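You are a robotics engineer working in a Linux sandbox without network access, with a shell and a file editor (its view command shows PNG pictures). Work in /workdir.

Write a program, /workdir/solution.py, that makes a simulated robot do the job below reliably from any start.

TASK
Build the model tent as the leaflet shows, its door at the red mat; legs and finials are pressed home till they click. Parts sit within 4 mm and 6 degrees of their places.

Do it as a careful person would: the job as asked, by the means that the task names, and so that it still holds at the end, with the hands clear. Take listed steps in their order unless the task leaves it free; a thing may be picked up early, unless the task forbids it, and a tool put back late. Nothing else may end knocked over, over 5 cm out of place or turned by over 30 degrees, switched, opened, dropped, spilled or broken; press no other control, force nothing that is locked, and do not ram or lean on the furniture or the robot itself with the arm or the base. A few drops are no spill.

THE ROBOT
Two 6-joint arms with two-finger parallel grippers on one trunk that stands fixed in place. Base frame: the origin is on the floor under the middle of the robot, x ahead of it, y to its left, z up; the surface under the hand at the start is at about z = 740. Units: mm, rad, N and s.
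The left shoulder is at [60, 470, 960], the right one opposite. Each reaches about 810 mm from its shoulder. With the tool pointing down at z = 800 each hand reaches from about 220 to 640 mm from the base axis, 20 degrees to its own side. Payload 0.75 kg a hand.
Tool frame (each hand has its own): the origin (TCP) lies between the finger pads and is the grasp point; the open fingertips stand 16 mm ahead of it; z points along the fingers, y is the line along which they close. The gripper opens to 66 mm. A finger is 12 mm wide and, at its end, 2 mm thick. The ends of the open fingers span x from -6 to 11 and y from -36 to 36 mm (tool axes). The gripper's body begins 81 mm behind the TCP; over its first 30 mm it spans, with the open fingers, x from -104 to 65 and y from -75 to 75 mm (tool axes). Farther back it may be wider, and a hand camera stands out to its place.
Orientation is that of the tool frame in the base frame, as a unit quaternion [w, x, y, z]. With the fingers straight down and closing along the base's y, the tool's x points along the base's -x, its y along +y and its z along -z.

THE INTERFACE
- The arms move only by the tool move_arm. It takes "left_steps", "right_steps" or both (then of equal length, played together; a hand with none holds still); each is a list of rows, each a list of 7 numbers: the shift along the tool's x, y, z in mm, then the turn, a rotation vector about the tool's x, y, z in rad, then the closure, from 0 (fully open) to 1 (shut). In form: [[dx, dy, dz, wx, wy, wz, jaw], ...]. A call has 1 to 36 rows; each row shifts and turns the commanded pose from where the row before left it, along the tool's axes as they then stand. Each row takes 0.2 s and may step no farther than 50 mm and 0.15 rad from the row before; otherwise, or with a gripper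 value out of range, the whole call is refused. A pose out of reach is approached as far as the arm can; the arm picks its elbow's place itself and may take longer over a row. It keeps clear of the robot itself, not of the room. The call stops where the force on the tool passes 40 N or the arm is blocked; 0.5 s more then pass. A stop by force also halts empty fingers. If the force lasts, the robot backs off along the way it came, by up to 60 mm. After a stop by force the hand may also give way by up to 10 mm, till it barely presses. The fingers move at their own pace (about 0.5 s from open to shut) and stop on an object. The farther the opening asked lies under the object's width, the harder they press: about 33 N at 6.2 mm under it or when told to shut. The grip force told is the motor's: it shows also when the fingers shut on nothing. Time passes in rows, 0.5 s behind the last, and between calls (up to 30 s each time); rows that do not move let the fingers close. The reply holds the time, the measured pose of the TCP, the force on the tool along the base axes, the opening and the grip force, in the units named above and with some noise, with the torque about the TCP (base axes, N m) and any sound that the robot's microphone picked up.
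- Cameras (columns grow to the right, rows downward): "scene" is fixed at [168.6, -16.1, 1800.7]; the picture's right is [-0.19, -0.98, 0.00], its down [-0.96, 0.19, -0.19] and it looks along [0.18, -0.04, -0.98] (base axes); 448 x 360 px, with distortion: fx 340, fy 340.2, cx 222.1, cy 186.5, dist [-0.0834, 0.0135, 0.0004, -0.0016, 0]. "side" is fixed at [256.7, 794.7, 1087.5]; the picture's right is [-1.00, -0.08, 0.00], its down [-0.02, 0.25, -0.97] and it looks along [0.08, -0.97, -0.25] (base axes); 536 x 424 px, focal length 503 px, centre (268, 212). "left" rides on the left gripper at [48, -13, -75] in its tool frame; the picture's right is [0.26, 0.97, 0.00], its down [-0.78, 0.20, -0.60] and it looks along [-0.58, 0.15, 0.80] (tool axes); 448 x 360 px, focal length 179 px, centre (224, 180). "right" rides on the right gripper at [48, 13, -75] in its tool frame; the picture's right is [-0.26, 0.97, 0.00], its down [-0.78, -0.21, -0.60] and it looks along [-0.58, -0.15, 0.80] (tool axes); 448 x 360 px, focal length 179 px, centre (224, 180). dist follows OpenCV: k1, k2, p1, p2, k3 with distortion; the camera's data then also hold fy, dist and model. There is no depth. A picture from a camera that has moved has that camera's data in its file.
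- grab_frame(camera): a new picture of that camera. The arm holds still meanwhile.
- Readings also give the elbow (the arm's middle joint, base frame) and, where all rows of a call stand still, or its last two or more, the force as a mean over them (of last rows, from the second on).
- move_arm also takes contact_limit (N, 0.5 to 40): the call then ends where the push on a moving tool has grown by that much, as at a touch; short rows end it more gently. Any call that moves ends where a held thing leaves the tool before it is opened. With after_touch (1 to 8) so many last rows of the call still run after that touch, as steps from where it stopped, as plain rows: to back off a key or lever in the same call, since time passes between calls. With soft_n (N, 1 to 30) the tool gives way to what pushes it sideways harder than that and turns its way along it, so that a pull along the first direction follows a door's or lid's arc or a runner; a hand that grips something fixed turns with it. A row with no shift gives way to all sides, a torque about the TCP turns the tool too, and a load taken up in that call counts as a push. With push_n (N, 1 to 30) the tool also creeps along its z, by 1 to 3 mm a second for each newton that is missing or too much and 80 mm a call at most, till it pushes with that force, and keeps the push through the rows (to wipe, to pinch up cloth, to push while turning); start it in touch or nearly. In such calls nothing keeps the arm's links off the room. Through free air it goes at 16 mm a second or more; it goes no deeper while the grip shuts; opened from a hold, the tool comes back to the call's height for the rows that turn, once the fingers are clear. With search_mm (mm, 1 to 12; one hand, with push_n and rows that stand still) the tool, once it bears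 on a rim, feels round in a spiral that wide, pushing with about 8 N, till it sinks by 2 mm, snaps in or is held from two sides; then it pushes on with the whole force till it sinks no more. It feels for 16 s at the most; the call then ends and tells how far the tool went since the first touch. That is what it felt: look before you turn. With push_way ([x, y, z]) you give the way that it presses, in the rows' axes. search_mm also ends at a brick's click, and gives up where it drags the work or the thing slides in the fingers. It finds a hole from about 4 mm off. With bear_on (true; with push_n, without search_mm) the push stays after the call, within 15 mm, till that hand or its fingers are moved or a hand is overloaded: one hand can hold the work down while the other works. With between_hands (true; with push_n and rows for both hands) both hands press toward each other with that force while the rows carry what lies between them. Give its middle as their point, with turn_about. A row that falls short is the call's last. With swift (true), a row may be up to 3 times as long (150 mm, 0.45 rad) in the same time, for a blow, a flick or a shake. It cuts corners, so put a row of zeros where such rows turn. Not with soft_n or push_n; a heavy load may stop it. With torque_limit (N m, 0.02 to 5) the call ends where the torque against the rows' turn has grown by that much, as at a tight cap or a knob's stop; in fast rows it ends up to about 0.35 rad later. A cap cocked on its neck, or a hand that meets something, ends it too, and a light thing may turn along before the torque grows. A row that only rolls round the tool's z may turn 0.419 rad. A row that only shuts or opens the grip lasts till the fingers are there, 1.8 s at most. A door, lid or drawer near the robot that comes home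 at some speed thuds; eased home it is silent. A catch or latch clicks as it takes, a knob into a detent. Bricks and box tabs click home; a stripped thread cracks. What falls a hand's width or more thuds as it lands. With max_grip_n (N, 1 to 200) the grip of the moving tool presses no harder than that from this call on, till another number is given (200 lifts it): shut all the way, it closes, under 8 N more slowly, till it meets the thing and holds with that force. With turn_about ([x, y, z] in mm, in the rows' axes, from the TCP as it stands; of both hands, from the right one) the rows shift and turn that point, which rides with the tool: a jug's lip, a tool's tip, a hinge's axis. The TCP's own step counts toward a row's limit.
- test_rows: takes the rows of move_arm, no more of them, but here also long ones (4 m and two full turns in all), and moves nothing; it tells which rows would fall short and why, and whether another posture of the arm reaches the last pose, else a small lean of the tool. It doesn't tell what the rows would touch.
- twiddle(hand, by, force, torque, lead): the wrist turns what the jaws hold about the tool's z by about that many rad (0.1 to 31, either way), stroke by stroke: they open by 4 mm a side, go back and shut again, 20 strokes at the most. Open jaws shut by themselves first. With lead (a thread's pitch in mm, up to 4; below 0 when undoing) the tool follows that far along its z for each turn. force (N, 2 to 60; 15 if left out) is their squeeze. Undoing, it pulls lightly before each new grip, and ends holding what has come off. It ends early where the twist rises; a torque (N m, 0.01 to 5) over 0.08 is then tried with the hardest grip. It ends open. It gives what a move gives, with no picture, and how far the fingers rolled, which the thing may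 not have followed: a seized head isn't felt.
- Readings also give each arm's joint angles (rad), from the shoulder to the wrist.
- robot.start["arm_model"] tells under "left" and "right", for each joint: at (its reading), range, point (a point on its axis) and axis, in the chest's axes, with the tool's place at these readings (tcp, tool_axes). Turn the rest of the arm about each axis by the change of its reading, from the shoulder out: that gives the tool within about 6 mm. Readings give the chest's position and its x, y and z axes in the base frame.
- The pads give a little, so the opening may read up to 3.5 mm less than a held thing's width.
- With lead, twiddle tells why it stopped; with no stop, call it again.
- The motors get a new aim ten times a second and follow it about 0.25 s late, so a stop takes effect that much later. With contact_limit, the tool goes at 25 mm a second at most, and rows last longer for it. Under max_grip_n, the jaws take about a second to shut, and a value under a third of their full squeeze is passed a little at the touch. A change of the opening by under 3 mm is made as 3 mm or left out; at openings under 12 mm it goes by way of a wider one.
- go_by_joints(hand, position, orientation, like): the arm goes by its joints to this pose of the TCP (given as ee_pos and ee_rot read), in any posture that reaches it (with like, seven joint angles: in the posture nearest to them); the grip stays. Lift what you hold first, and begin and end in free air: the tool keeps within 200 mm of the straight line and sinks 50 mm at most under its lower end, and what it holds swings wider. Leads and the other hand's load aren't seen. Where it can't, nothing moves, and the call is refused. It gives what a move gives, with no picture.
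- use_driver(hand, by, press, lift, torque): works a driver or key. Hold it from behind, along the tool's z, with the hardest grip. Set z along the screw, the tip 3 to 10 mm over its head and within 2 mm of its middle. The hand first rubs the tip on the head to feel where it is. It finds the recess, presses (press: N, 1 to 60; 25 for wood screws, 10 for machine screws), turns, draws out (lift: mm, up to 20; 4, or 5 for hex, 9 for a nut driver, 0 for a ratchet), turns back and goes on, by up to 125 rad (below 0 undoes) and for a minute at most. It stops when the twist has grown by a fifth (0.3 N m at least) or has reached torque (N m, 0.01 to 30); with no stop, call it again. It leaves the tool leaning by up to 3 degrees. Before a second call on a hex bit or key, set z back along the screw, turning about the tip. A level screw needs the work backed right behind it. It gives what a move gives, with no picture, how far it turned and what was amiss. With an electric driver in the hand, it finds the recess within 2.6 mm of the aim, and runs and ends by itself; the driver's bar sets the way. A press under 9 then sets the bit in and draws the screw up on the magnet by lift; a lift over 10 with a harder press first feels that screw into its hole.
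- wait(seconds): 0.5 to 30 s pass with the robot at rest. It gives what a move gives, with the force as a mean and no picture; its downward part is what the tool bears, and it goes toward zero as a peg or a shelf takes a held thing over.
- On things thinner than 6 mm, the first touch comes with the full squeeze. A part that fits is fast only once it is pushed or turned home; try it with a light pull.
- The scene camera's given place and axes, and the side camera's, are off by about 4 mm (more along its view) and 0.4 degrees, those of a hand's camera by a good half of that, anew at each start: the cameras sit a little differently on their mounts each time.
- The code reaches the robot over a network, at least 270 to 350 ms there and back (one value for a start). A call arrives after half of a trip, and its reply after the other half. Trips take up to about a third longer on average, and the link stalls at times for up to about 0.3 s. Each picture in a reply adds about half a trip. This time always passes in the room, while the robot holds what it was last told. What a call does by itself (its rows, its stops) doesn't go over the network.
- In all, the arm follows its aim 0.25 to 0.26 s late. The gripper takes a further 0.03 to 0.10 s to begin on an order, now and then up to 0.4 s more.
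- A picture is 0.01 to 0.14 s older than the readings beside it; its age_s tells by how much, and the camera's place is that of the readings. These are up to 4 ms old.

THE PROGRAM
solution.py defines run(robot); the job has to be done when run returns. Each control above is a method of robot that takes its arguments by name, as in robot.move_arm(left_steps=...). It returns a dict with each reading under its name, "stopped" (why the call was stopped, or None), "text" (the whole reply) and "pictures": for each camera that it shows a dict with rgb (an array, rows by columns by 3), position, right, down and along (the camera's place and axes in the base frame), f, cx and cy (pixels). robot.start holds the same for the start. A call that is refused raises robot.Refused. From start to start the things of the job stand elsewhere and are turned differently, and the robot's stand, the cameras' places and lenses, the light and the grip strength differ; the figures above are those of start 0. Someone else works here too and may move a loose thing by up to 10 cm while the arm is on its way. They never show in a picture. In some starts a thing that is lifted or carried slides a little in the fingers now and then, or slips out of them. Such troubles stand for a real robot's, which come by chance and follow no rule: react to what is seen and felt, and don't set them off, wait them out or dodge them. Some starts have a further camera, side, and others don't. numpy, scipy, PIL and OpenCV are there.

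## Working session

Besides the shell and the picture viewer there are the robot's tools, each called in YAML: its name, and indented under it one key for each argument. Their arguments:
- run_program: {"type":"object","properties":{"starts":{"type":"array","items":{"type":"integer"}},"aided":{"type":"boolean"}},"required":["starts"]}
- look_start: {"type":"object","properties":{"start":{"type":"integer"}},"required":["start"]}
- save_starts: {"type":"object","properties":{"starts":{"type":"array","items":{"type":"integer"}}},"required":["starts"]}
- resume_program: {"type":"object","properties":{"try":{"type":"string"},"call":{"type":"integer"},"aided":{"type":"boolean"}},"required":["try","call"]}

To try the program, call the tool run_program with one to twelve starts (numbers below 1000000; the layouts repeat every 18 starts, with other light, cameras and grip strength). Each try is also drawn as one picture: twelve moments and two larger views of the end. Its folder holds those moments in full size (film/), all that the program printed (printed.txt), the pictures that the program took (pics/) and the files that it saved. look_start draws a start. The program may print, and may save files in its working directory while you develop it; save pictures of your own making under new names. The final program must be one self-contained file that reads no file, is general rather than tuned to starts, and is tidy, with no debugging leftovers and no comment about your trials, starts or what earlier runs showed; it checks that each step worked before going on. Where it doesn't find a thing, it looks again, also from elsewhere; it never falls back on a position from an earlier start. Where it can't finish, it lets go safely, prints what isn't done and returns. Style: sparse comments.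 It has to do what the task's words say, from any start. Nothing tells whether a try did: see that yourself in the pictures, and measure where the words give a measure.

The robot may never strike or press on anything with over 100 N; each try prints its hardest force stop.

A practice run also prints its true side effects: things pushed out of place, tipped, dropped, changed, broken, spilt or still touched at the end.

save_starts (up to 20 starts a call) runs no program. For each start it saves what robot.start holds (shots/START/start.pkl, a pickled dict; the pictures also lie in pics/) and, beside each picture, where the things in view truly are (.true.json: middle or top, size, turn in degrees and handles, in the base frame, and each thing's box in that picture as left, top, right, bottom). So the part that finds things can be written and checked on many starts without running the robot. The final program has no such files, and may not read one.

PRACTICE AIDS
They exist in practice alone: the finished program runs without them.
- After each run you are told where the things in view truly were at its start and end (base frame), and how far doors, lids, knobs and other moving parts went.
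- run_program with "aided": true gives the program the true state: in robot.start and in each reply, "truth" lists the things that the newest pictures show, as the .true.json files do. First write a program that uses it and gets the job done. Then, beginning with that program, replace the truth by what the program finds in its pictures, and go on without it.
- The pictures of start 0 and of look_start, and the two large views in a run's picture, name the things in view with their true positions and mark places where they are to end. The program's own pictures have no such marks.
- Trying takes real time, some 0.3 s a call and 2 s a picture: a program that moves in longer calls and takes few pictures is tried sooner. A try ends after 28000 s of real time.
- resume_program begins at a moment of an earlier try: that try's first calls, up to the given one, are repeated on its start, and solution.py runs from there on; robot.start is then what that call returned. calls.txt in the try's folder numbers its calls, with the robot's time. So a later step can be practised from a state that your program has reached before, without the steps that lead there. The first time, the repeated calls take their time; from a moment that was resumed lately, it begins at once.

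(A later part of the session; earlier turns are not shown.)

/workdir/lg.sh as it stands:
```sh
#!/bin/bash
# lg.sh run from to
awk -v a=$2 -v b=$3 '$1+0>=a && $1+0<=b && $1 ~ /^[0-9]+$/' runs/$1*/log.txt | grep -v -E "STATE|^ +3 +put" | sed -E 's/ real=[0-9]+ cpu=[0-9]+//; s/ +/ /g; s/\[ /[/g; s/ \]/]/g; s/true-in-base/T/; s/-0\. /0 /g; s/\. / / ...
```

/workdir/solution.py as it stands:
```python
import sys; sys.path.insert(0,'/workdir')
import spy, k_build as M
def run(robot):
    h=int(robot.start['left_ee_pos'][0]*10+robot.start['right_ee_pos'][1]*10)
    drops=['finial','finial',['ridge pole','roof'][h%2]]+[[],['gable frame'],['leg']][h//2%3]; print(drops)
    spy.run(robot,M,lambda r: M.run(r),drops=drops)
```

run_program:
  starts: [105,118,127,128,129,130,131,132,133,134,135,138]
  aided: true

```text
start 105: the program ran to its end; ended at 1502 s after 553 calls; force stops 0; side effects: none; picture: runs/021_start105/film.png
truly, at the start (base frame, mm): model base middle [470.0, -166.0, 757.0], turned -98.0 degrees; end wall middle [403.0, -455.0, 791.0], turned -72.0 degrees; end wall middle [439.0, -443.0, 791.0], turned -72.0 degrees; door wall middle [476.0, -431.0, 791.0], turned -72.0 degrees; window wall middle [512.0, -420.0, 791.0], turned -72.0 degrees; gable frame middle [249.0, 114.0, 788.0], turned 18.0 degrees; gable frame middle [298.0, 130.0, 788.0], turned 18.0 degrees; ridge pole middle [277.0, -329.0, 746.0], turned 85.0 degrees; striped roof middle [451.0, 110.0, 778.0], turned -83.0 degrees; tent leg middle [241.0, -50.0, 800.0], turned -99.0 degrees; tent leg middle [234.0, -91.0, 800.0], turned -99.0 degrees; tent leg middle [227.0, -133.0, 800.0], turned -99.0 degrees; tent leg middle [221.0, -174.0, 800.0], turned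 -99.0 degrees; finial middle [335.0, -268.0, 748.0], turned 99.0 degrees; finial middle [333.0, -510.0, 748.0], turned 76.0 degrees; gable holder middle [274.0, 122.0, 751.0], turned -72.0 degrees
truly, at the end (base frame, mm): model base middle [469.0, -166.0, 757.0], turned -98.0 degrees; end wall middle [456.0, -255.0, 796.0], turned -8.0 degrees; end wall middle [481.0, -77.0, 796.0], turned 172.0 degrees; door wall middle [410.0, -157.0, 796.0], turned 82.0 degrees; window wall middle [529.0, -174.0, 796.0], turned -98.0 degrees; gable frame middle [482.0, -77.0, 879.0], turned -98.0 degrees; gable frame middle [457.0, -255.0, 879.0], turned -98.0 degrees; ridge pole middle [469.0, -166.0, 896.0], turned -98.0 degrees; striped roof middle [469.0, -166.0, 883.0], turned -99.0 degrees; tent leg middle [541.0, -85.0, 805.0], turned -53.0 degrees; tent leg middle [423.0, -68.0, 805.0], turned 37.0 degrees; tent leg middle [397.0, -247.0, 805.0], turned -85.0 degrees; tent leg middle [516.0, -263.0, 805.0], turned 7.0 degrees; finial middle [482.0, -76.0, 919.0], turned -174.0 degrees; finial middle [377.0, -629.0, 748.0], turned -164.0 degrees; wall holder middle [458.0, -437.0, 752.0], turned -72.0 degrees
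['finial', 'finial', 'roof', 'gable frame']
Setback: the gable frame has left the fingers
Setback: the roof has left the fingers
Setback: the finial has left the fingers
Setback: the arm was stopped on its way
Setback: the finial has left the fingers
Setback: the arm was stopped on its way
Setback: a part is not in sight
Setback: a part is not in sight
Not in place: finial
calls 553 time 1501.4 real 2617 cpu 111

start 118: the program ran to its end; ended at 104 s after 36 calls; force stops 0; side effects: none; picture: runs/021_start118/film.png
truly, at the start (base frame, mm): model base middle [468.0, 49.0, 757.0], turned 12.0 degrees; end wall middle [448.0, -176.0, 791.0], turned -108.0 degrees; end wall middle [484.0, -188.0, 791.0], turned -108.0 degrees; door wall middle [520.0, -199.0, 791.0], turned -108.0 degrees; window wall middle [556.0, -211.0, 791.0], turned -108.0 degrees; gable frame middle [247.0, 275.0, 788.0], turned -4.0 degrees; gable frame middle [299.0, 272.0, 788.0], turned -4.0 degrees; ridge pole middle [387.0, -357.0, 746.0], turned 173.0 degrees; striped roof middle [491.0, 302.0, 778.0], turned -88.0 degrees; tent leg middle [241.0, 113.0, 800.0], turned -91.0 degrees; tent leg middle [240.0, 71.0, 800.0], turned -91.0 degrees; tent leg middle [239.0, 29.0, 800.0], turned -91.0 degrees; tent leg middle [238.0, -13.0, 800.0], turned -91.0 degrees; finial middle [250.0, -114.0, 748.0], turned -129.0 degrees; finial middle [351.0, -126.0, 748.0], turned 64.0 degrees; gable holder middle [273.0, 273.0, 751.0], turned -94.0 degrees
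truly, at the end (base frame, mm): model base middle [435.0, 53.0, 757.0], turned 0.0 degrees; end wall middle [448.0, -176.0, 791.0], turned -108.0 degrees; end wall middle [484.0, -188.0, 791.0], turned -108.0 degrees; door wall middle [520.0, -199.0, 791.0], turned -108.0 degrees; window wall middle [556.0, -211.0, 791.0], turned -108.0 degrees; gable frame middle [247.0, 275.0, 788.0], turned -4.0 degrees; gable frame middle [299.0, 272.0, 788.0], turned -4.0 degrees; ridge pole middle [387.0, -357.0, 746.0], turned 173.0 degrees; striped roof middle [491.0, 302.0, 778.0], turned -88.0 degrees; tent leg middle [302.0, 25.0, 746.0], turned 9.0 degrees; tent leg middle [240.0, 72.0, 800.0], turned -91.0 degrees; tent leg middle [239.0, 30.0, 800.0], turned -91.0 degrees; tent leg middle [238.0, -12.0, 800.0], turned -91.0 degrees; finial middle [250.0, -114.0, 748.0], turned -129.0 degrees; finial middle [351.0, -126.0, 748.0], turned 64.0 degrees; gable holder middle [273.0, 273.0, 751.0], turned -94.0 degrees
['finial', 'finial', 'roof', 'leg']
Setback: the leg has left the fingers
Setback: no grip serves for the leg
Setback: no grip serves for the leg
Setback: no grip serves for the leg
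Setback: no grip serves for the leg
Not in place: leg, leg, leg, leg, end wall, end wall, window wall, door wall, gable frame, gable frame, ridge pole, roof, finial, finial
calls 36 time 93.2 real 217 cpu 30

start 127: the program ran to its end; ended at 1367 s after 540 calls; force stops 0; side effects: none; picture: runs/021_start127/film.png
truly, at the start (base frame, mm): model base middle [464.0, 64.0, 757.0], turned -92.0 degrees; end wall middle [471.0, -232.0, 791.0], turned -112.0 degrees; end wall middle [506.0, -246.0, 791.0], turned -112.0 degrees; door wall middle [541.0, -260.0, 791.0], turned -112.0 degrees; window wall middle [576.0, -275.0, 791.0], turned -112.0 degrees; gable frame middle [343.0, 331.0, 788.0], turned 21.0 degrees; gable frame middle [391.0, 350.0, 788.0], turned 21.0 degrees; ridge pole middle [489.0, -113.0, 746.0], turned 177.0 degrees; striped roof middle [538.0, 430.0, 778.0], turned -89.0 degrees; tent leg middle [312.0, 181.0, 800.0], turned -105.0 degrees; tent leg middle [301.0, 141.0, 800.0], turned -105.0 degrees; tent leg middle [290.0, 100.0, 800.0], turned -105.0 degrees; tent leg middle [279.0, 59.0, 800.0], turned -105.0 degrees; finial middle [278.0, -47.0, 748.0], turned -80.0 degrees; finial middle [296.0, -121.0, 748.0], turned -30.0 degrees; leg holder middle [295.0, 120.0, 753.0], turned -105.0 degrees
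truly, at the end (base frame, mm): model base middle [464.0, 64.0, 757.0], turned -92.0 degrees; end wall middle [466.0, 154.0, 796.0], turned -2.0 degrees; end wall middle [461.0, -26.0, 796.0], turned 178.0 degrees; door wall middle [403.0, 65.0, 796.0], turned -92.0 degrees; window wall middle [524.0, 61.0, 796.0], turned -92.0 degrees; gable frame middle [467.0, 153.0, 879.0], turned 88.0 degrees; gable frame middle [460.0, -26.0, 879.0], turned 88.0 degrees; ridge pole middle [464.0, 63.0, 896.0], turned -92.0 degrees; striped roof middle [464.0, 63.0, 883.0], turned -92.0 degrees; tent leg middle [407.0, 156.0, 805.0], turned -150.0 degrees; tent leg middle [527.0, 152.0, 805.0], turned 179.0 degrees; tent leg middle [400.0, -24.0, 805.0], turned 178.0 degrees; tent leg middle [520.0, -28.0, 805.0], turned 178.0 degrees; finial middle [460.0, -26.0, 919.0], turned -25.0 degrees; finial middle [467.0, 153.0, 919.0], turned -170.0 degrees; gable holder middle [370.0, 341.0, 751.0], turned -69.0 degrees
['finial', 'finial', 'roof']
Setback: the roof has left the fingers
Setback: the arm was stopped on its way
Setback: the finial has moved
Setback: the finial has left the fingers
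Setback: the arm was stopped on its way
Setback: the finial has left the fingers
The tent is built.
calls 540 time 1367.2 real 2425 cpu 87

start 128: the program ran to its end; ended at 1907 s after 701 calls; force stops 0; side effects: none; picture: runs/021_start128/film.png
truly, at the start (base frame, mm): model base middle [527.0, 40.0, 757.0], turned -77.0 degrees; end wall middle [486.0, -247.0, 791.0], turned -120.0 degrees; end wall middle [519.0, -266.0, 791.0], turned -120.0 degrees; door wall middle [551.0, -286.0, 791.0], turned -120.0 degrees; window wall middle [584.0, -305.0, 791.0], turned -120.0 degrees; gable frame middle [299.0, 237.0, 788.0], turned -13.0 degrees; gable frame middle [350.0, 225.0, 788.0], turned -13.0 degrees; ridge pole middle [326.0, -303.0, 746.0], turned 69.0 degrees; striped roof middle [584.0, 390.0, 778.0], turned 113.0 degrees; tent leg middle [276.0, 98.0, 800.0], turned -90.0 degrees; tent leg middle [276.0, 56.0, 800.0], turned -90.0 degrees; tent leg middle [276.0, 14.0, 800.0], turned -90.0 degrees; tent leg middle [276.0, -28.0, 800.0], turned -90.0 degrees; finial middle [384.0, -134.0, 748.0], turned -164.0 degrees; finial middle [274.0, -162.0, 748.0], turned 92.0 degrees; leg holder middle [276.0, 35.0, 753.0], turned -90.0 degrees
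truly, at the end (base frame, mm): model base middle [490.0, 53.0, 757.0], turned -88.0 degrees; end wall middle [487.0, 143.0, 796.0], turned 2.0 degrees; end wall middle [494.0, -37.0, 796.0], turned -178.0 degrees; door wall middle [430.0, 50.0, 796.0], turned -88.0 degrees; window wall middle [550.0, 56.0, 796.0], turned -88.0 degrees; gable frame middle [493.0, -37.0, 879.0], turned 92.0 degrees; gable frame middle [486.0, 143.0, 879.0], turned -88.0 degrees; ridge pole middle [489.0, 53.0, 896.0], turned -88.0 degrees; striped roof middle [491.0, 52.0, 883.0], turned 92.0 degrees; tent leg middle [426.0, 140.0, 805.0], turned -1.0 degrees; tent leg middle [433.0, -39.0, 805.0], turned -104.0 degrees; tent leg middle [546.0, 145.0, 805.0], turned -162.0 degrees; tent leg middle [553.0, -35.0, 805.0], turned 168.0 degrees; finial middle [292.0, -104.0, 748.0], turned -77.0 degrees; finial middle [274.0, -162.0, 748.0], turned 92.0 degrees; gable holder middle [327.0, 230.0, 751.0], turned -103.0 degrees
['finial', 'finial', 'roof', 'gable frame']
Setback: the gable frame has left the fingers
Setback: the arm was stopped on its way
Setback: a part is not in sight
Setback: the fingers closed to 0 mm on the gable frame
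Setback: the roof has left the fingers
Setback: the fingers closed to 0 mm on the roof
Setback: the hand met something
Setback: the arm was stopped on its way
Setback: the arm was stopped on its way
Setback: the finial has left the fingers
Setback: the fingers closed to 0 mm on the finial
Not in place: finial, finial
calls 701 time 1907.0 real 3618 cpu 126

start 129: the program ran to its end; ended at 211 s after 60 calls; force stops 0; side effects: none; picture: runs/021_start129/film.png
truly, at the start (base frame, mm): model base middle [498.0, 35.0, 757.0], turned 12.0 degrees; end wall middle [394.0, -285.0, 791.0], turned -114.0 degrees; end wall middle [429.0, -301.0, 791.0], turned -114.0 degrees; door wall middle [463.0, -317.0, 791.0], turned -114.0 degrees; window wall middle [498.0, -332.0, 791.0], turned -114.0 degrees; gable frame middle [314.0, 282.0, 788.0], turned 28.0 degrees; gable frame middle [360.0, 307.0, 788.0], turned 28.0 degrees; ridge pole middle [507.0, -109.0, 746.0], turned 179.0 degrees; striped roof middle [542.0, 338.0, 778.0], turned 83.0 degrees; tent leg middle [291.0, 155.0, 800.0], turned -88.0 degrees; tent leg middle [292.0, 113.0, 800.0], turned -88.0 degrees; tent leg middle [293.0, 71.0, 800.0], turned -88.0 degrees; tent leg middle [294.0, 29.0, 800.0], turned -88.0 degrees; finial middle [290.0, -101.0, 748.0], turned 146.0 degrees; finial middle [563.0, -167.0, 748.0], turned -130.0 degrees; gable holder middle [337.0, 294.0, 751.0], turned -62.0 degrees
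truly, at the end (base frame, mm): model base middle [465.0, 94.0, 757.0], turned 11.0 degrees; end wall middle [394.0, -285.0, 791.0], turned -114.0 degrees; end wall middle [429.0, -301.0, 791.0], turned -114.0 degrees; door wall middle [463.0, -317.0, 791.0], turned -114.0 degrees; window wall middle [498.0, -332.0, 791.0], turned -114.0 degrees; gable frame middle [314.0, 282.0, 788.0], turned 28.0 degrees; gable frame middle [360.0, 307.0, 788.0], turned 28.0 degrees; ridge pole middle [507.0, -110.0, 746.0], turned 179.0 degrees; striped roof middle [542.0, 338.0, 778.0], turned 83.0 degrees; tent leg middle [291.0, 155.0, 800.0], turned -89.0 degrees; tent leg middle [292.0, 113.0, 800.0], turned -89.0 degrees; tent leg middle [293.0, 71.0, 800.0], turned -89.0 degrees; tent leg middle [531.0, -69.0, 746.0], turned -57.0 degrees; finial middle [290.0, -101.0, 748.0], turned 146.0 degrees; finial middle [563.0, -167.0, 748.0], turned -130.0 degrees; gable holder middle [337.0, 294.0, 751.0], turned -62.0 degrees
['finial', 'finial', 'ridge pole', 'leg']
Setback: the leg has left the fingers
Setback: the fingers closed to 0 mm on the leg
Setback: no grip serves for the leg
Setback: no grip serves for the leg
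Setback: no grip serves for the leg
Not in place: leg, leg, leg, leg, end wall, end wall, window wall, door wall, gable frame, gable frame, ridge pole, roof, finial, finial
calls 60 time 204.0 real 370 cpu 37

start 130: the program ran to its end; ended at 1602 s after 605 calls; force stops 0; side effects: none; picture: runs/021_start130/film.png
truly, at the start (base frame, mm): model base middle [506.0, -55.0, 757.0], turned -52.0 degrees; end wall middle [436.0, -335.0, 791.0], turned -83.0 degrees; end wall middle [473.0, -331.0, 791.0], turned -83.0 degrees; door wall middle [511.0, -326.0, 791.0], turned -83.0 degrees; window wall middle [549.0, -321.0, 791.0], turned -83.0 degrees; gable frame middle [333.0, 250.0, 788.0], turned 3.0 degrees; gable frame middle [384.0, 253.0, 788.0], turned 3.0 degrees; ridge pole middle [350.0, -429.0, 746.0], turned -112.0 degrees; striped roof middle [635.0, 294.0, 778.0], turned -14.0 degrees; tent leg middle [296.0, 68.0, 800.0], turned -99.0 degrees; tent leg middle [290.0, 26.0, 800.0], turned -99.0 degrees; tent leg middle [284.0, -15.0, 800.0], turned -99.0 degrees; tent leg middle [278.0, -57.0, 800.0], turned -99.0 degrees; finial middle [274.0, -225.0, 748.0], turned -49.0 degrees; finial middle [627.0, -378.0, 748.0], turned -146.0 degrees; wall holder middle [492.0, -328.0, 752.0], turned -83.0 degrees
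truly, at the end (base frame, mm): model base middle [457.0, -15.0, 757.0], turned -95.0 degrees; end wall middle [465.0, 75.0, 796.0], turned -5.0 degrees; end wall middle [449.0, -104.0, 796.0], turned -5.0 degrees; door wall middle [397.0, -11.0, 796.0], turned 85.0 degrees; window wall middle [517.0, -21.0, 796.0], turned -95.0 degrees; gable frame middle [449.0, -105.0, 879.0], turned 85.0 degrees; gable frame middle [465.0, 75.0, 879.0], turned -95.0 degrees; ridge pole middle [457.0, -15.0, 896.0], turned 85.0 degrees; striped roof middle [456.0, -14.0, 883.0], turned -95.0 degrees; tent leg middle [524.0, 70.0, 805.0], turned -5.0 degrees; tent leg middle [509.0, -110.0, 805.0], turned -140.0 degrees; tent leg middle [405.0, 80.0, 805.0], turned -110.0 degrees; tent leg middle [389.0, -100.0, 805.0], turned -64.0 degrees; finial middle [465.0, 75.0, 919.0], turned -144.0 degrees; finial middle [449.0, -105.0, 919.0], turned -155.0 degrees; gable holder middle [358.0, 252.0, 751.0], turned -87.0 degrees
['finial', 'finial', 'roof', 'gable frame']
Setback: the gable frame has left the fingers
Setback: the arm was stopped on its way
Setback: the gable frame is not where it was
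Setback: the fingers closed to 0 mm on the gable frame
Setback: the roof has left the fingers
Setback: the finial has left the fingers
Setback: the finial has left the fingers
The tent is built.
calls 605 time 1601.8 real 2977 cpu 110

start 131: the program ran to its end; ended at 1267 s after 534 calls; force stops 1, the hardest at 40 N; side effects: none; picture: runs/021_start131/film.png
truly, at the start (base frame, mm): model base middle [458.0, -125.0, 757.0], turned 173.0 degrees; end wall middle [495.0, -316.0, 791.0], turned -98.0 degrees; end wall middle [532.0, -321.0, 791.0], turned -98.0 degrees; door wall middle [570.0, -326.0, 791.0], turned -98.0 degrees; window wall middle [608.0, -331.0, 791.0], turned -98.0 degrees; gable frame middle [238.0, 181.0, 788.0], turned -6.0 degrees; gable frame middle [289.0, 175.0, 788.0], turned -6.0 degrees; ridge pole middle [306.0, -353.0, 746.0], turned 93.0 degrees; striped roof middle [485.0, 184.0, 778.0], turned -172.0 degrees; tent leg middle [276.0, -28.0, 800.0], turned -95.0 degrees; tent leg middle [272.0, -70.0, 800.0], turned -95.0 degrees; tent leg middle [269.0, -112.0, 800.0], turned -95.0 degrees; tent leg middle [265.0, -153.0, 800.0], turned -95.0 degrees; finial middle [407.0, -293.0, 748.0], turned 122.0 degrees; finial middle [377.0, -420.0, 748.0], turned 162.0 degrees; leg holder middle [270.0, -91.0, 753.0], turned -95.0 degrees
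truly, at the end (base frame, mm): model base middle [457.0, -125.0, 757.0], turned 173.0 degrees; end wall middle [547.0, -134.0, 796.0], turned 83.0 degrees; end wall middle [368.0, -114.0, 796.0], turned -97.0 degrees; door wall middle [466.0, -66.0, 796.0], turned 173.0 degrees; window wall middle [450.0, -185.0, 796.0], turned -7.0 degrees; gable frame middle [547.0, -136.0, 879.0], turned -7.0 degrees; gable frame middle [368.0, -115.0, 879.0], turned -7.0 degrees; ridge pole middle [457.0, -125.0, 896.0], turned 173.0 degrees; striped roof middle [458.0, -125.0, 883.0], turned -7.0 degrees; tent leg middle [554.0, -76.0, 805.0], turned -38.0 degrees; tent leg middle [540.0, -195.0, 805.0], turned -8.0 degrees; tent leg middle [375.0, -55.0, 805.0], turned 10.0 degrees; tent leg middle [361.0, -174.0, 805.0], turned -111.0 degrees; finial middle [378.0, -225.0, 748.0], turned 77.0 degrees; finial middle [376.0, -422.0, 748.0], turned -122.0 degrees; wall holder middle [551.0, -323.0, 752.0], turned -98.0 degrees
['finial', 'finial', 'roof']
Setback: the roof has left the fingers
Setback: the finial has left the fingers
Setback: the arm was stopped on its way
Setback: the fingers closed to 13 mm on the finial
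Setback: the hand met something
Setback: no grip serves for the finial
Setback: no grip serves for the finial
Setback: no grip serves for the finial
Not in place: finial, finial
calls 534 time 1266.6 real 2444 cpu 91

start 132: the program ran to its end; ended at 1681 s after 678 calls; force stops 0; side effects: none; picture: runs/021_start132/film.png
truly, at the start (base frame, mm): model base middle [515.0, 15.0, 757.0], turned 174.0 degrees; end wall middle [403.0, -209.0, 791.0], turned -75.0 degrees; end wall middle [439.0, -199.0, 791.0], turned -75.0 degrees; door wall middle [476.0, -189.0, 791.0], turned -75.0 degrees; window wall middle [513.0, -179.0, 791.0], turned -75.0 degrees; gable frame middle [302.0, 282.0, 788.0], turned -16.0 degrees; gable frame middle [352.0, 268.0, 788.0], turned -16.0 degrees; ridge pole middle [448.0, -339.0, 746.0], turned 164.0 degrees; striped roof middle [551.0, 277.0, 778.0], turned -95.0 degrees; tent leg middle [282.0, 2.0, 800.0], turned -87.0 degrees; tent leg middle [284.0, -40.0, 800.0], turned -87.0 degrees; tent leg middle [287.0, -81.0, 800.0], turned -87.0 degrees; tent leg middle [289.0, -123.0, 800.0], turned -87.0 degrees; finial middle [600.0, -168.0, 748.0], turned -73.0 degrees; finial middle [577.0, -261.0, 748.0], turned 122.0 degrees; gable holder middle [327.0, 275.0, 751.0], turned -106.0 degrees
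truly, at the end (base frame, mm): model base middle [443.0, 10.0, 757.0], turned -172.0 degrees; end wall middle [354.0, -4.0, 796.0], turned 98.0 degrees; end wall middle [532.0, 23.0, 796.0], turned -82.0 degrees; door wall middle [433.0, 69.0, 796.0], turned -172.0 degrees; window wall middle [451.0, -49.0, 796.0], turned -172.0 degrees; gable frame middle [354.0, -2.0, 879.0], turned -172.0 degrees; gable frame middle [532.0, 23.0, 879.0], turned 8.0 degrees; ridge pole middle [443.0, 11.0, 896.0], turned 8.0 degrees; striped roof middle [443.0, 10.0, 883.0], turned 8.0 degrees; tent leg middle [540.0, -37.0, 805.0], turned -39.0 degrees; tent leg middle [523.0, 82.0, 805.0], turned -96.0 degrees; tent leg middle [345.0, 57.0, 805.0], turned -157.0 degrees; tent leg middle [362.0, -62.0, 805.0], turned 158.0 degrees; finial middle [533.0, 23.0, 919.0], turned -82.0 degrees; finial middle [354.0, -2.0, 919.0], turned -148.0 degrees; gable holder middle [327.0, 275.0, 751.0], turned -106.0 degrees
['finial', 'finial', 'ridge pole']
Setback: the end wall does not reach its place in this grip
Setback: the end wall does not reach its place in this grip
Setback: the ridge pole has left the fingers
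Setback: the arm was stopped on its way
Setback: the finial has left the fingers
Setback: the finial has left the fingers
Setback: the arm was stopped on its way
The tent is built.
calls 678 time 1680.6 real 3060 cpu 115

start 133: the program ran to its end; ended at 805 s after 214 calls; force stops 0; side effects: none; picture: runs/021_start133/film.png
truly, at the start (base frame, mm): model base middle [459.0, 80.0, 757.0], turned -164.0 degrees; end wall middle [472.0, -259.0, 791.0], turned -56.0 degrees; end wall middle [504.0, -238.0, 791.0], turned -56.0 degrees; door wall middle [535.0, -217.0, 791.0], turned -56.0 degrees; window wall middle [567.0, -196.0, 791.0], turned -56.0 degrees; gable frame middle [238.0, 317.0, 788.0], turned 9.0 degrees; gable frame middle [290.0, 326.0, 788.0], turned 9.0 degrees; ridge pole middle [353.0, -249.0, 746.0], turned -105.0 degrees; striped roof middle [474.0, 347.0, 778.0], turned 68.0 degrees; tent leg middle [222.0, 57.0, 800.0], turned -92.0 degrees; tent leg middle [220.0, 15.0, 800.0], turned -92.0 degrees; tent leg middle [219.0, -27.0, 800.0], turned -92.0 degrees; tent leg middle [218.0, -69.0, 800.0], turned -92.0 degrees; finial middle [362.0, -116.0, 748.0], turned -133.0 degrees; finial middle [244.0, -202.0, 748.0], turned 148.0 degrees; gable holder middle [264.0, 322.0, 751.0], turned -81.0 degrees
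truly, at the end (base frame, mm): model base middle [459.0, 80.0, 757.0], turned -164.0 degrees; end wall middle [472.0, -259.0, 791.0], turned -56.0 degrees; end wall middle [504.0, -238.0, 791.0], turned -56.0 degrees; door wall middle [535.0, -217.0, 791.0], turned -56.0 degrees; window wall middle [567.0, -196.0, 791.0], turned -56.0 degrees; gable frame middle [238.0, 317.0, 788.0], turned 9.0 degrees; gable frame middle [290.0, 326.0, 788.0], turned 9.0 degrees; ridge pole middle [353.0, -249.0, 746.0], turned -105.0 degrees; striped roof middle [474.0, 347.0, 778.0], turned 68.0 degrees; tent leg middle [409.0, 0.0, 774.0], turned 18.0 degrees; tent leg middle [221.0, 14.0, 800.0], turned -92.0 degrees; tent leg middle [220.0, -28.0, 800.0], turned -92.0 degrees; tent leg middle [218.0, -70.0, 800.0], turned -92.0 degrees; finial middle [362.0, -116.0, 748.0], turned -133.0 degrees; finial middle [244.0, -202.0, 748.0], turned 148.0 degrees; gable holder middle [264.0, 322.0, 751.0], turned -81.0 degrees
['finial', 'finial', 'ridge pole', 'leg']
Setback: the leg has left the fingers
Setback: the fingers closed to 0 mm on the leg
Setback: the fingers closed to 0 mm on the leg
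Setback: the fingers closed to 0 mm on the leg
Setback: the fingers closed to 0 mm on the leg
Setback: the fingers closed to 0 mm on the leg
Setback: the fingers closed to 0 mm on the leg
Setback: the fingers closed to 0 mm on the leg
Setback: the fingers closed to 0 mm on the leg
Setback: the fingers closed to 0 mm on the leg
Setback: the fingers closed to 0 mm on the leg
Setback: no grip serves for the leg
Not in place: leg, leg, leg, leg, end wall, end wall, window wall, door wall, gable frame, gable frame, ridge pole, roof, finial, finial
calls 214 time 804.6 real 1155 cpu 87

start 134: the program ran to its end; ended at 256 s after 76 calls; force stops 0; side effects: none; picture: runs/021_start134/film.png
truly, at the start (base frame, mm): model base middle [583.0, -57.0, 757.0], turned -180.0 degrees; end wall middle [526.0, -345.0, 791.0], turned -99.0 degrees; end wall middle [563.0, -352.0, 791.0], turned -99.0 degrees; door wall middle [601.0, -358.0, 791.0], turned -99.0 degrees; window wall middle [638.0, -364.0, 791.0], turned -99.0 degrees; gable frame middle [332.0, 200.0, 788.0], turned -4.0 degrees; gable frame middle [384.0, 196.0, 788.0], turned -4.0 degrees; ridge pole middle [373.0, -481.0, 746.0], turned 65.0 degrees; striped roof middle [638.0, 257.0, 778.0], turned 97.0 degrees; tent leg middle [374.0, -62.0, 800.0], turned -72.0 degrees; tent leg middle [387.0, -102.0, 800.0], turned -72.0 degrees; tent leg middle [401.0, -142.0, 800.0], turned -72.0 degrees; tent leg middle [414.0, -182.0, 800.0], turned -72.0 degrees; finial middle [587.0, -233.0, 748.0], turned -162.0 degrees; finial middle [385.0, -307.0, 748.0], turned 26.0 degrees; leg holder middle [394.0, -122.0, 753.0], turned -72.0 degrees
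truly, at the end (base frame, mm): model base middle [499.0, 3.0, 757.0], turned 109.0 degrees; end wall middle [526.0, -345.0, 791.0], turned -99.0 degrees; end wall middle [563.0, -352.0, 791.0], turned -99.0 degrees; door wall middle [601.0, -358.0, 791.0], turned -99.0 degrees; window wall middle [638.0, -364.0, 791.0], turned -99.0 degrees; gable frame middle [332.0, 200.0, 788.0], turned -4.0 degrees; gable frame middle [384.0, 196.0, 788.0], turned -4.0 degrees; ridge pole middle [373.0, -481.0, 746.0], turned 65.0 degrees; striped roof middle [638.0, 257.0, 778.0], turned 97.0 degrees; tent leg middle [499.0, -37.0, 767.0], turned -116.0 degrees; tent leg middle [387.0, -103.0, 800.0], turned -72.0 degrees; tent leg middle [401.0, -143.0, 800.0], turned -72.0 degrees; tent leg middle [414.0, -182.0, 800.0], turned -72.0 degrees; finial middle [587.0, -233.0, 748.0], turned -162.0 degrees; finial middle [385.0, -307.0, 748.0], turned 26.0 degrees; gable holder middle [358.0, 198.0, 751.0], turned -94.0 degrees
['finial', 'finial', 'ridge pole', 'leg']
Setback: the leg has left the fingers
Setback: the fingers closed to 8 mm on the leg
Setback: no grip serves for the leg
Setback: no grip serves for the leg
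Setback: no grip serves for the leg
Not in place: leg, leg, leg, leg, end wall, end wall, window wall, door wall, gable frame, gable frame, ridge pole, roof, finial, finial
calls 76 time 255.5 real 452 cpu 37

start 135: the program ran to its end; ended at 215 s after 69 calls; force stops 0; side effects: none; picture: runs/021_start135/film.png
truly, at the start (base frame, mm): model base middle [469.0, 18.0, 757.0], turned 92.0 degrees; end wall middle [429.0, -306.0, 791.0], turned -72.0 degrees; end wall middle [466.0, -294.0, 791.0], turned -72.0 degrees; door wall middle [502.0, -282.0, 791.0], turned -72.0 degrees; window wall middle [538.0, -270.0, 791.0], turned -72.0 degrees; gable frame middle [270.0, 246.0, 788.0], turned -1.0 degrees; gable frame middle [322.0, 246.0, 788.0], turned -1.0 degrees; ridge pole middle [289.0, -299.0, 746.0], turned -60.0 degrees; striped roof middle [548.0, 291.0, 778.0], turned 83.0 degrees; tent leg middle [239.0, 106.0, 800.0], turned -52.0 degrees; tent leg middle [265.0, 73.0, 800.0], turned -52.0 degrees; tent leg middle [291.0, 40.0, 800.0], turned -52.0 degrees; tent leg middle [317.0, 8.0, 800.0], turned -52.0 degrees; finial middle [306.0, -130.0, 748.0], turned -176.0 degrees; finial middle [368.0, -145.0, 748.0], turned 92.0 degrees; gable holder middle [296.0, 246.0, 751.0], turned -91.0 degrees
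truly, at the end (base frame, mm): model base middle [469.0, 18.0, 757.0], turned 92.0 degrees; end wall middle [429.0, -306.0, 791.0], turned -72.0 degrees; end wall middle [466.0, -294.0, 791.0], turned -72.0 degrees; door wall middle [502.0, -282.0, 791.0], turned -72.0 degrees; window wall middle [538.0, -270.0, 791.0], turned -72.0 degrees; gable frame middle [270.0, 246.0, 788.0], turned -1.0 degrees; gable frame middle [322.0, 246.0, 788.0], turned -1.0 degrees; ridge pole middle [289.0, -299.0, 746.0], turned -60.0 degrees; striped roof middle [548.0, 291.0, 778.0], turned 83.0 degrees; tent leg middle [239.0, 106.0, 800.0], turned -52.0 degrees; tent leg middle [265.0, 73.0, 800.0], turned -52.0 degrees; tent leg middle [291.0, 40.0, 800.0], turned -52.0 degrees; tent leg middle [483.0, -38.0, 767.0], turned -100.0 degrees; finial middle [306.0, -130.0, 748.0], turned -176.0 degrees; finial middle [368.0, -145.0, 748.0], turned 92.0 degrees; gable holder middle [296.0, 246.0, 751.0], turned -91.0 degrees
['finial', 'finial', 'roof', 'leg']
Setback: the leg has left the fingers
Setback: the fingers closed to 0 mm on the leg
Setback: the fingers closed to 0 mm on the leg
Setback: the fingers closed to 0 mm on the leg
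Setback: no grip serves for the leg
Setback: no grip serves for the leg
Setback: no grip serves for the leg
Not in place: leg, leg, leg, leg, end wall, end wall, window wall, door wall, gable frame, gable frame, ridge pole, roof, finial, finial
calls 69 time 209.5 real 374 cpu 42

start 138: the program ran to its end; ended at 780 s after 310 calls; force stops 0; side effects: none; picture: runs/021_start138/film.png
truly, at the start (base frame, mm): model base middle [429.0, -111.0, 757.0], turned -2.0 degrees; end wall middle [415.0, -415.0, 791.0], turned -90.0 degrees; end wall middle [453.0, -415.0, 791.0], turned -90.0 degrees; door wall middle [491.0, -415.0, 791.0], turned -90.0 degrees; window wall middle [529.0, -415.0, 791.0], turned -90.0 degrees; gable frame middle [263.0, 131.0, 788.0], turned -17.0 degrees; gable frame middle [312.0, 116.0, 788.0], turned -17.0 degrees; ridge pole middle [276.0, -382.0, 746.0], turned -54.0 degrees; striped roof middle [510.0, 203.0, 778.0], turned 180.0 degrees; tent leg middle [237.0, -121.0, 800.0], turned -90.0 degrees; tent leg middle [237.0, -163.0, 800.0], turned -90.0 degrees; tent leg middle [237.0, -205.0, 800.0], turned -90.0 degrees; tent leg middle [237.0, -247.0, 800.0], turned -90.0 degrees; finial middle [373.0, -396.0, 748.0], turned -102.0 degrees; finial middle [612.0, -431.0, 748.0], turned -88.0 degrees; gable holder middle [288.0, 124.0, 751.0], turned -107.0 degrees
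truly, at the end (base frame, mm): model base middle [429.0, -112.0, 757.0], turned -2.0 degrees; end wall middle [339.0, -109.0, 796.0], turned -92.0 degrees; end wall middle [519.0, -116.0, 796.0], turned 88.0 degrees; door wall middle [426.0, -172.0, 796.0], turned 178.0 degrees; window wall middle [431.0, -52.0, 796.0], turned -2.0 degrees; gable frame middle [263.0, 131.0, 788.0], turned -17.0 degrees; gable frame middle [379.0, 37.0, 751.0], turned 138.0 degrees; ridge pole middle [276.0, -382.0, 746.0], turned -54.0 degrees; striped roof middle [510.0, 203.0, 778.0], turned 180.0 degrees; tent leg middle [521.0, -56.0, 805.0], turned -15.0 degrees; tent leg middle [517.0, -175.0, 805.0], turned 28.0 degrees; tent leg middle [337.0, -168.0, 805.0], turned -92.0 degrees; tent leg middle [341.0, -48.0, 805.0], turned 28.0 degrees; finial middle [371.0, -396.0, 748.0], turned -178.0 degrees; finial middle [614.0, -431.0, 748.0], turned -12.0 degrees; wall holder middle [471.0, -415.0, 752.0], turned -90.0 degrees
['finial', 'finial', 'ridge pole', 'gable frame']
Setback: the gable frame has left the fingers
Setback: no grip serves for the gable frame
Setback: no grip serves for the gable frame
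Setback: no grip serves for the gable frame
Setback: no grip serves for the gable frame
Not in place: gable frame, gable frame, ridge pole, roof, finial, finial
calls 310 time 768.1 real 1379 cpu 63
```

```bash
cd /workdir; cp sol_020.py solution.py; for r in 105 127 130 132; do grep -B4 "SETBACK in swing the arm was stopped" runs/021_start$r/log.txt | head -6 | cut -c1-260; echo; done; cat src/c_kin.py
```

```text
 446 BEGIN t=1125 real=2032 cpu=70
 446 PICK right finial [-7.  0. 24.] tilt60 t=1125 real=2032 cpu=70
 446 SWING right [ 328. -514.  801.] tilt25 t=1125 real=2032 cpu=70
 447   ! stopped in row 16 (right hand): the arm was blocked (arm near the robot's body); the commanded pose is now the measured one right hand out of reach, approached as far as the arm can: row 16 (row 16: the arm would meet the robot's body; short by 6.0 mm
 447 SETBACK in swing the arm was stopped on its way
--

 403 BEGIN t=972 real=1746 cpu=57
 403 PICK left roof [ 1.  0. 79.] tilt15 t=972 real=1746 cpu=57
 403 SWING left [559. 431. 864.] tilt15 t=972 real=1746 cpu=57
 404   ! None left hand out of reach, approached as far as the arm can: row 16 (row 16: joint 6 at its end (1 is at the shoulder); short by 23.0 mm and 0.087 rad)
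 404 SETBACK in swing the arm was stopped on its way
--

 322 RECOVER t=828 real=1531 cpu=50
 323 RETRIEVE gable frame t=830 real=1534 cpu=50
 323 SWING left [427.  95. 997.] tilt10 t=830 real=1534 cpu=50
 324   ! None left hand out of reach, approached as far as the arm can: row 3 (row 3: the arm is stretched; short by 29.0 mm and 0.122 rad)
 324 SETBACK in swing the arm was stopped on its way

 458 RECOVER t=1105 real=1979 cpu=72
 459 RETRIEVE ridge pole t=1107 real=1981 cpu=72
 459 SWING right [420. -89. 997.] tilt10 t=1107 real=1981 cpu=72
 460   ! None right hand out of reach, approached as far as the arm can: row 7 (row 7: the arm is stretched; short by 3.0 mm and 0.017 rad)
 460 SETBACK in swing the arm was stopped on its way
--

from b_shapes import *
# ---------------------------------------------------------------- arm kinematics

SHOULDER = {'left': np.array([60.0, 470, 960]), 'right': np.array([60.0, -470, 960])}
UPPER_ARM, CRANK, FOREARM, WRIST = 305.8, 0.1962, 300.0, 199.7
LOWEST = np.array([-2.4, -1.2, 0.33, -2.6, 0.2, -3.0])
HIGHEST = np.array([2.4, 1.215, 2.75, 2.6, 2.15, 3.0])


def about_y(a):
    return rot([0, a, 0])


def about_z(a):
    return rot([0, 0, a])


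def chain(side, q):
    """The tool's pose, the joints' twists in the base frame, and the poses of the two long links."""
    waist = about_z(q[0])
    upper = pose(SHOULDER[side], waist @ about_y(q[1] + CRANK))
    fore = pose(apply(upper, UP * UPPER_ARM), waist @ about_y(q[1] + q[2]))
    wrist = apply(fore, UP * FOREARM)
    rolled = fore[:3, :3] @ about_z(q[3])
    R = rolled @ about_y(q[4]) @ about_z(q[5])
    axes = np.array([UP, waist[:, 1], waist[:, 1], rolled[:, 2], rolled[:, 1], R[:, 2]])
    points = np.array([upper[:3, 3], upper[:3, 3], fore[:3, 3], wrist, wrist, wrist])
    return pose(wrist + R[:, 2] * WRIST, R), np.c_[np.cross(points, axes), axes].T, (upper, fore)


def joints_for(side, T):
    """Joint angles for tool poses, and the room in mm that the wrist has left to reach out."""
    w = T[..., :3, 3] - T[..., :3, 2] * WRIST - SHOULDER[side]
    out, far = norm(w[..., :2]), norm(w)
    waist = np.arctan2(w[..., 1], w[..., 0])
    bend = np.arccos(np.clip((UPPER_ARM ** 2 + far ** 2 - FOREARM ** 2) / (2 * UPPER_ARM * far), -1, 1))
    upper = np.arctan2(out, w[..., 2]) - bend
    fore = np.arctan2(out - UPPER_ARM * np.sin(upper), w[..., 2] - UPPER_ARM * np.cos(upper)) % (2 * np.pi)
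    c, s, cf, sf = (a[..., None] for a in (np.cos(waist), np.sin(waist), np.cos(fore), np.sin(fore)))
    radial = c * T[..., 0, :3] + s * T[..., 1, :3]
    x, y, z = cf * radial - sf * T[..., 2, :3], c * T[..., 1, :3] - s * T[..., 0, :3], sf * radial + cf * T[..., 2, :3]
    q = np.stack([waist, upper - CRANK, fore - upper + CRANK, np.arctan2(y[..., 2], x[..., 2]),
                  np.arccos(np.clip(z[..., 2], -1, 1)), np.arctan2(z[..., 1], -z[..., 0])], -1)
    return q, UPPER_ARM + FOREARM - 1.5 - far


def spare(side, T):
    """How far, about in mm, tool poses lie within the arm's range."""
    q, room = joints_for(side, T)
    slack = np.minimum(q - LOWEST, HIGHEST - q) * [400, 250, 400, 80, 100, 80]
    return np.minimum(room, slack.min(-1))


def tool_pose(point, closing, approach):
    return pose(point, np.array([np.cross(closing, approach), closing, approach]).T)


def hand_parts(opening):
    return [(SHAPES['finger-'], pose(-NORTH * opening / 2)), (SHAPES['finger+'], pose(NORTH * opening / 2)),
            (SHAPES['palm'], pose()), (SHAPES['camera'], pose())]


def hand_skin(opening):
    return np.vstack([apply(T, shape.skin(6 if i < 2 else 12)) for i, (shape, T) in enumerate(hand_parts(opening))])


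class Relief:
    """A height map of things and of the robot's own slab and pedestals, widened by a margin."""

    CELL, CORNER, SIZE = 2.0, np.array([-200.0, -800.0]), (600, 800)

    def __init__(self, things, margin=4.0):
        top = np.full(self.SIZE, TABLE, np.float32)
        for shape, T in things:
            pts = apply(T, shape.skin(1.9))
            np.maximum.at(top, self.cells(pts), pts[:, 2].astype(np.float32))
        width = 2 * round(margin / self.CELL) + 1
        self.top = cv2.dilate(top, cv2.getStructuringElement(cv2.MORPH_ELLIPSE, (width, width)))
        self.top[:self.cells(EAST * 192)[0]] = 852
        for shoulder in SHOULDER.values():
            cv2.circle(self.top, [int(k) for k in self.cells(shoulder)[::-1]], int(150 / self.CELL), 950, -1)

    def cells(self, pts):
        return tuple(np.clip((pts[..., k] - self.CORNER[k]) / self.CELL, 0, self.SIZE[k] - 1).astype(int)
                     for k in (0, 1))

    def clearance(self, T, pts):
        """The least height of the points over the relief, for each pose."""
        pts = apply(T.astype(np.float32), pts.astype(np.float32))
        return (pts[..., 2] - self.top[self.cells(pts)]).min(-1)
```

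```bash
cd /workdir; grep -h -B2 "SETBACK in swing the arm was stopped" runs/021_*/log.txt | grep -v "^--\|SETBACK" | sed -E 's/ t=.*//; s/hand out of reach, approached as far as the arm can//; s/\(1 is at the shoulder\)//' | cut -c1-230; ./lg.sh 021_start127 392 412 150; ./lg.sh 021_start130 316 345 150
```

```text
 446 SWING right [ 328. -514.  801.] tilt25
 447   ! stopped in row 16 (right hand): the arm was blocked (arm near the robot's body); the commanded pose is now the measured one right : row 16 (row 16: the arm would meet the robot's body; short by 6.0 mm and 0.07 rad) / stop
 466 SWING right [ 524. -329. 1007.] tilt10
 467   ! stopped in row 4 (right hand): the arm was blocked; the commanded pose is now the measured one the right forearm leant on something, up to 25 N / stops so far: 2 / stopped in row 4 (right hand): the arm was blocked; the c
 403 SWING left [559. 431. 864.] tilt15
 404   ! None left : row 16 (row 16: joint 6 at its end ; short by 23.0 mm and 0.087 rad)
 455 SWING left [412. 141. 997.] tilt10
 456   ! None left : row 13 (row 13: the arm is stretched; short by 4.0 mm and 0.07 rad)
 401 SWING left [415.  84. 997.] tilt10
 402   ! None left : row 7 (row 7: the arm is stretched; short by 3.0 mm and 0.017 rad)
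 616 SWING left [ 339.  392. 1038.] tilt35
 618   ! stopped in row 36 (left hand): the arm was blocked; the commanded pose is now the measured one stops so far: 2 / stopped in row 36 (left hand): the arm was blocked; the commanded pose is now the measured one
 618 SWING left [ 339.  392. 1038.] tilt35
 620   ! stopped in row 36 (left hand): the arm was blocked; the commanded pose is now the measured one stops so far: 3 / stopped in row 36 (left hand): the arm was blocked; the commanded pose is now the measured one
 323 SWING left [427.  95. 997.] tilt10
 324   ! None left : row 3 (row 3: the arm is stretched; short by 29.0 mm and 0.122 rad)
 489 SWING right [ 345. -172.  997.] tilt10
 490   ! None right : row 22 (row 22: joint 5 at its end ; short by 8.0 mm and 0.087 rad)
 459 SWING right [420. -89. 997.] tilt10
 460   ! None right : row 7 (row 7: the arm is stretched; short by 3.0 mm and 0.017 rad)
 575 SWING right [ 333.  -86. 1017.] tilt10
 576   ! None right : row 1 (row 1: joint 5 at its end ; short by 41.0 mm and 0.087 rad)
 392 line [-1.5 2.3 -21.6] miss [-1.5 1.6 0.2] rot [0.3 0.3 -0.1] F [2 0 1] o 39.6
 393 look l:roof636/79 | roof[8.5 0.4 0.4]t0/0
 394 line [1.7 -1.1 -22.3] miss [-0.4 1.2 0.7] rot [0.1 0 -0] F [1 0 2] o 39.6
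 395 look l:roof680/78 | roof[8.5 0.4 0.4]t0/0
 397 line [0 0 35] miss [0.9 -1.9 3.4] rot [-0.6 -0.3 -0.7] F [1 0 -4] o 23.1
 398 look l:roof675/78 | roof[8.4 0.3 0.2]t1/1
 398 SEAT left base [0 0 104] tilt180 t=955
 398 SWING left [472 63 958] tilt15 t=955
 399 INJECTED DROP
 400 SETBACK in swing the roof has left the fingers
 400 RECOVER t=966
 401 RETRIEVE roof t=968
 401 SWING left [492 231 997] tilt10 t=968
 403 look l:base312/78 | roof[-27 -215.6 -739.5]t0/0
 403 WEIGH roof moved [35.6 216.5 740] turn [0 0 90.4] roof[8.6 1 0.5]t0/0
 403 BEGIN t=972
 403 PICK left roof [1 0 79] tilt15 t=972
 403 SWING left [559 431 864] tilt15 t=972
 404 ! None left hand out of reach, approached as far as the arm can: row 16 (row 16: joint 6 at its end (1 is at the shoulder); short by 23.0 mm and 
 404 SETBACK in swing the arm was stopped on its way
 404 RECOVER t=978
 404 REVIEW t=978
 404 SWING left [339 392 1038] tilt35 t=978
 407 look s:base205/72 roof259/72 | roof[8.5 0.6 0.5]t0/0
 407 BEGIN t=987
 407 PICK left roof [-1 0 79] tilt15 t=987
 407 SWING left [559 429 864] tilt15 t=987
 409 look l:roof629/79 base98/76 | roof[8.7 0.4 0.5]t0/0
 410 line [-1.5 -1.3 -20.9] miss [-0.2 -0.3 -0.8] rot [0.3 0 -0.1] F [2 0 2] o 39.8
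 411 look l:roof675/78 base100/77 | roof[8.7 0.5 0.5]t0/0
 412 line [-0.4 0.9 -21.1] miss [-0.7 -1 -0.7] rot [0.1 0.2 -0.1] F [0 0 3] o 39.8
 316 line [2.1 1.1 11.5] miss [0.8 1.2 4.5] rot [0.2 -0.6 0] F [-2 0 -4] o 31.8
 317 line [-0.8 -1.2 -16.5] miss [-0.7 -1.3 -0.1] rot [-0.2 -0.2 -0.1] F [-2 1 2] o 31.8
 319 line [0 0 35] miss [0.6 0.4 2.4] rot [0.2 -0.2 -0] F [-1 0 -4] o 14.6
 320 look l:base280/67 gabl240/61 | gable frame[-1.5 1 0.2]t1/0
 320 SEAT left base [90 0 101] tilt180 t=817
 320 SWING left [449 -104 926] tilt41 t=817
 321 INJECTED DROP
 322 SETBACK in swing the gable frame has left the fingers
 322 RECOVER t=828
 323 RETRIEVE gable frame t=830
 323 SWING left [427 95 997] tilt10 t=830
 324 ! None left hand out of reach, approached as far as the arm can: row 3 (row 3: the arm is stretched; short by 29.0 mm and 0.122 rad)
 324 SETBACK in swing the arm was stopped on its way
 324 RECOVER t=831
 324 REVIEW t=831
 324 SWING left [339 392 1038] tilt35 t=831
 328 look s:base221/74 | T[-267.1 -45.9 11] est[-54.2 20.7 -701.6] yaw-82 tilt104 foot-7
 328 RETRIEVE gable frame t=845
 328 SWING left [427 95 997] tilt10 t=845
 331 look l:base320/70 | T[-267.1 -46 11] est[-54.4 20.7 -701.6] yaw-82 tilt104 foot-7
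 331 SWING left [473 127 1007] tilt10 t=864
 333 look l:base393/73 | T[-267.1 -46 11] est[-54.4 20.6 -701.6] yaw-82 tilt104 foot-7
 333 WEIGH gable frame moved [-80.8 263.2 740] turn [0 0 36.5] gable frame[-31.5 46.5 27.5]t0/104
 333 BEGIN t=868
 333 PICK left gable frame [0 -4 50] tilt10 t=868
 333 SWING left [404 298 835] tilt10 t=868
 336 look l:gabl176/24 base85/65 | gable frame[-31.5 46.4 27.5]t0/104
 336 SETBACK in pick the gable frame is not where it was
 336 RECOVER t=879
 336 REVIEW t=879
 336 SWING left [339 392 1038] tilt35 t=879
 338 look s:base220/73 gabl47/42 | gable frame[-31.5 46.5 27.5]t0/104
 338 BEGIN t=888
 338 PICK left gable frame [0 -4 50] tilt10 t=888
 338 SWING left [404 298 835] tilt10 t=888
 340 look l:gabl184/24 base91/65 | gable frame[-31.5 46.5 27.5]t0/104
 341 line [-0.9 1.3 -21.5] miss [-0.3 0.5 -1.9] rot [0.2 0.5 -0] F [0 -1 2] o 31.8
 342 look l:gabl211/23 base98/67 | gable frame[-31.6 46.4 27.5]t0/104
 343 line [0.7 -0.2 -19.9] miss [-0.3 0.8 -0.9] rot [0.2 0.3 0.1] F [2 -1 2] o 31.8
 344 look l:gabl255/18 base122/61 | gable frame[-31.6 46.5 27.5]t0/104
```

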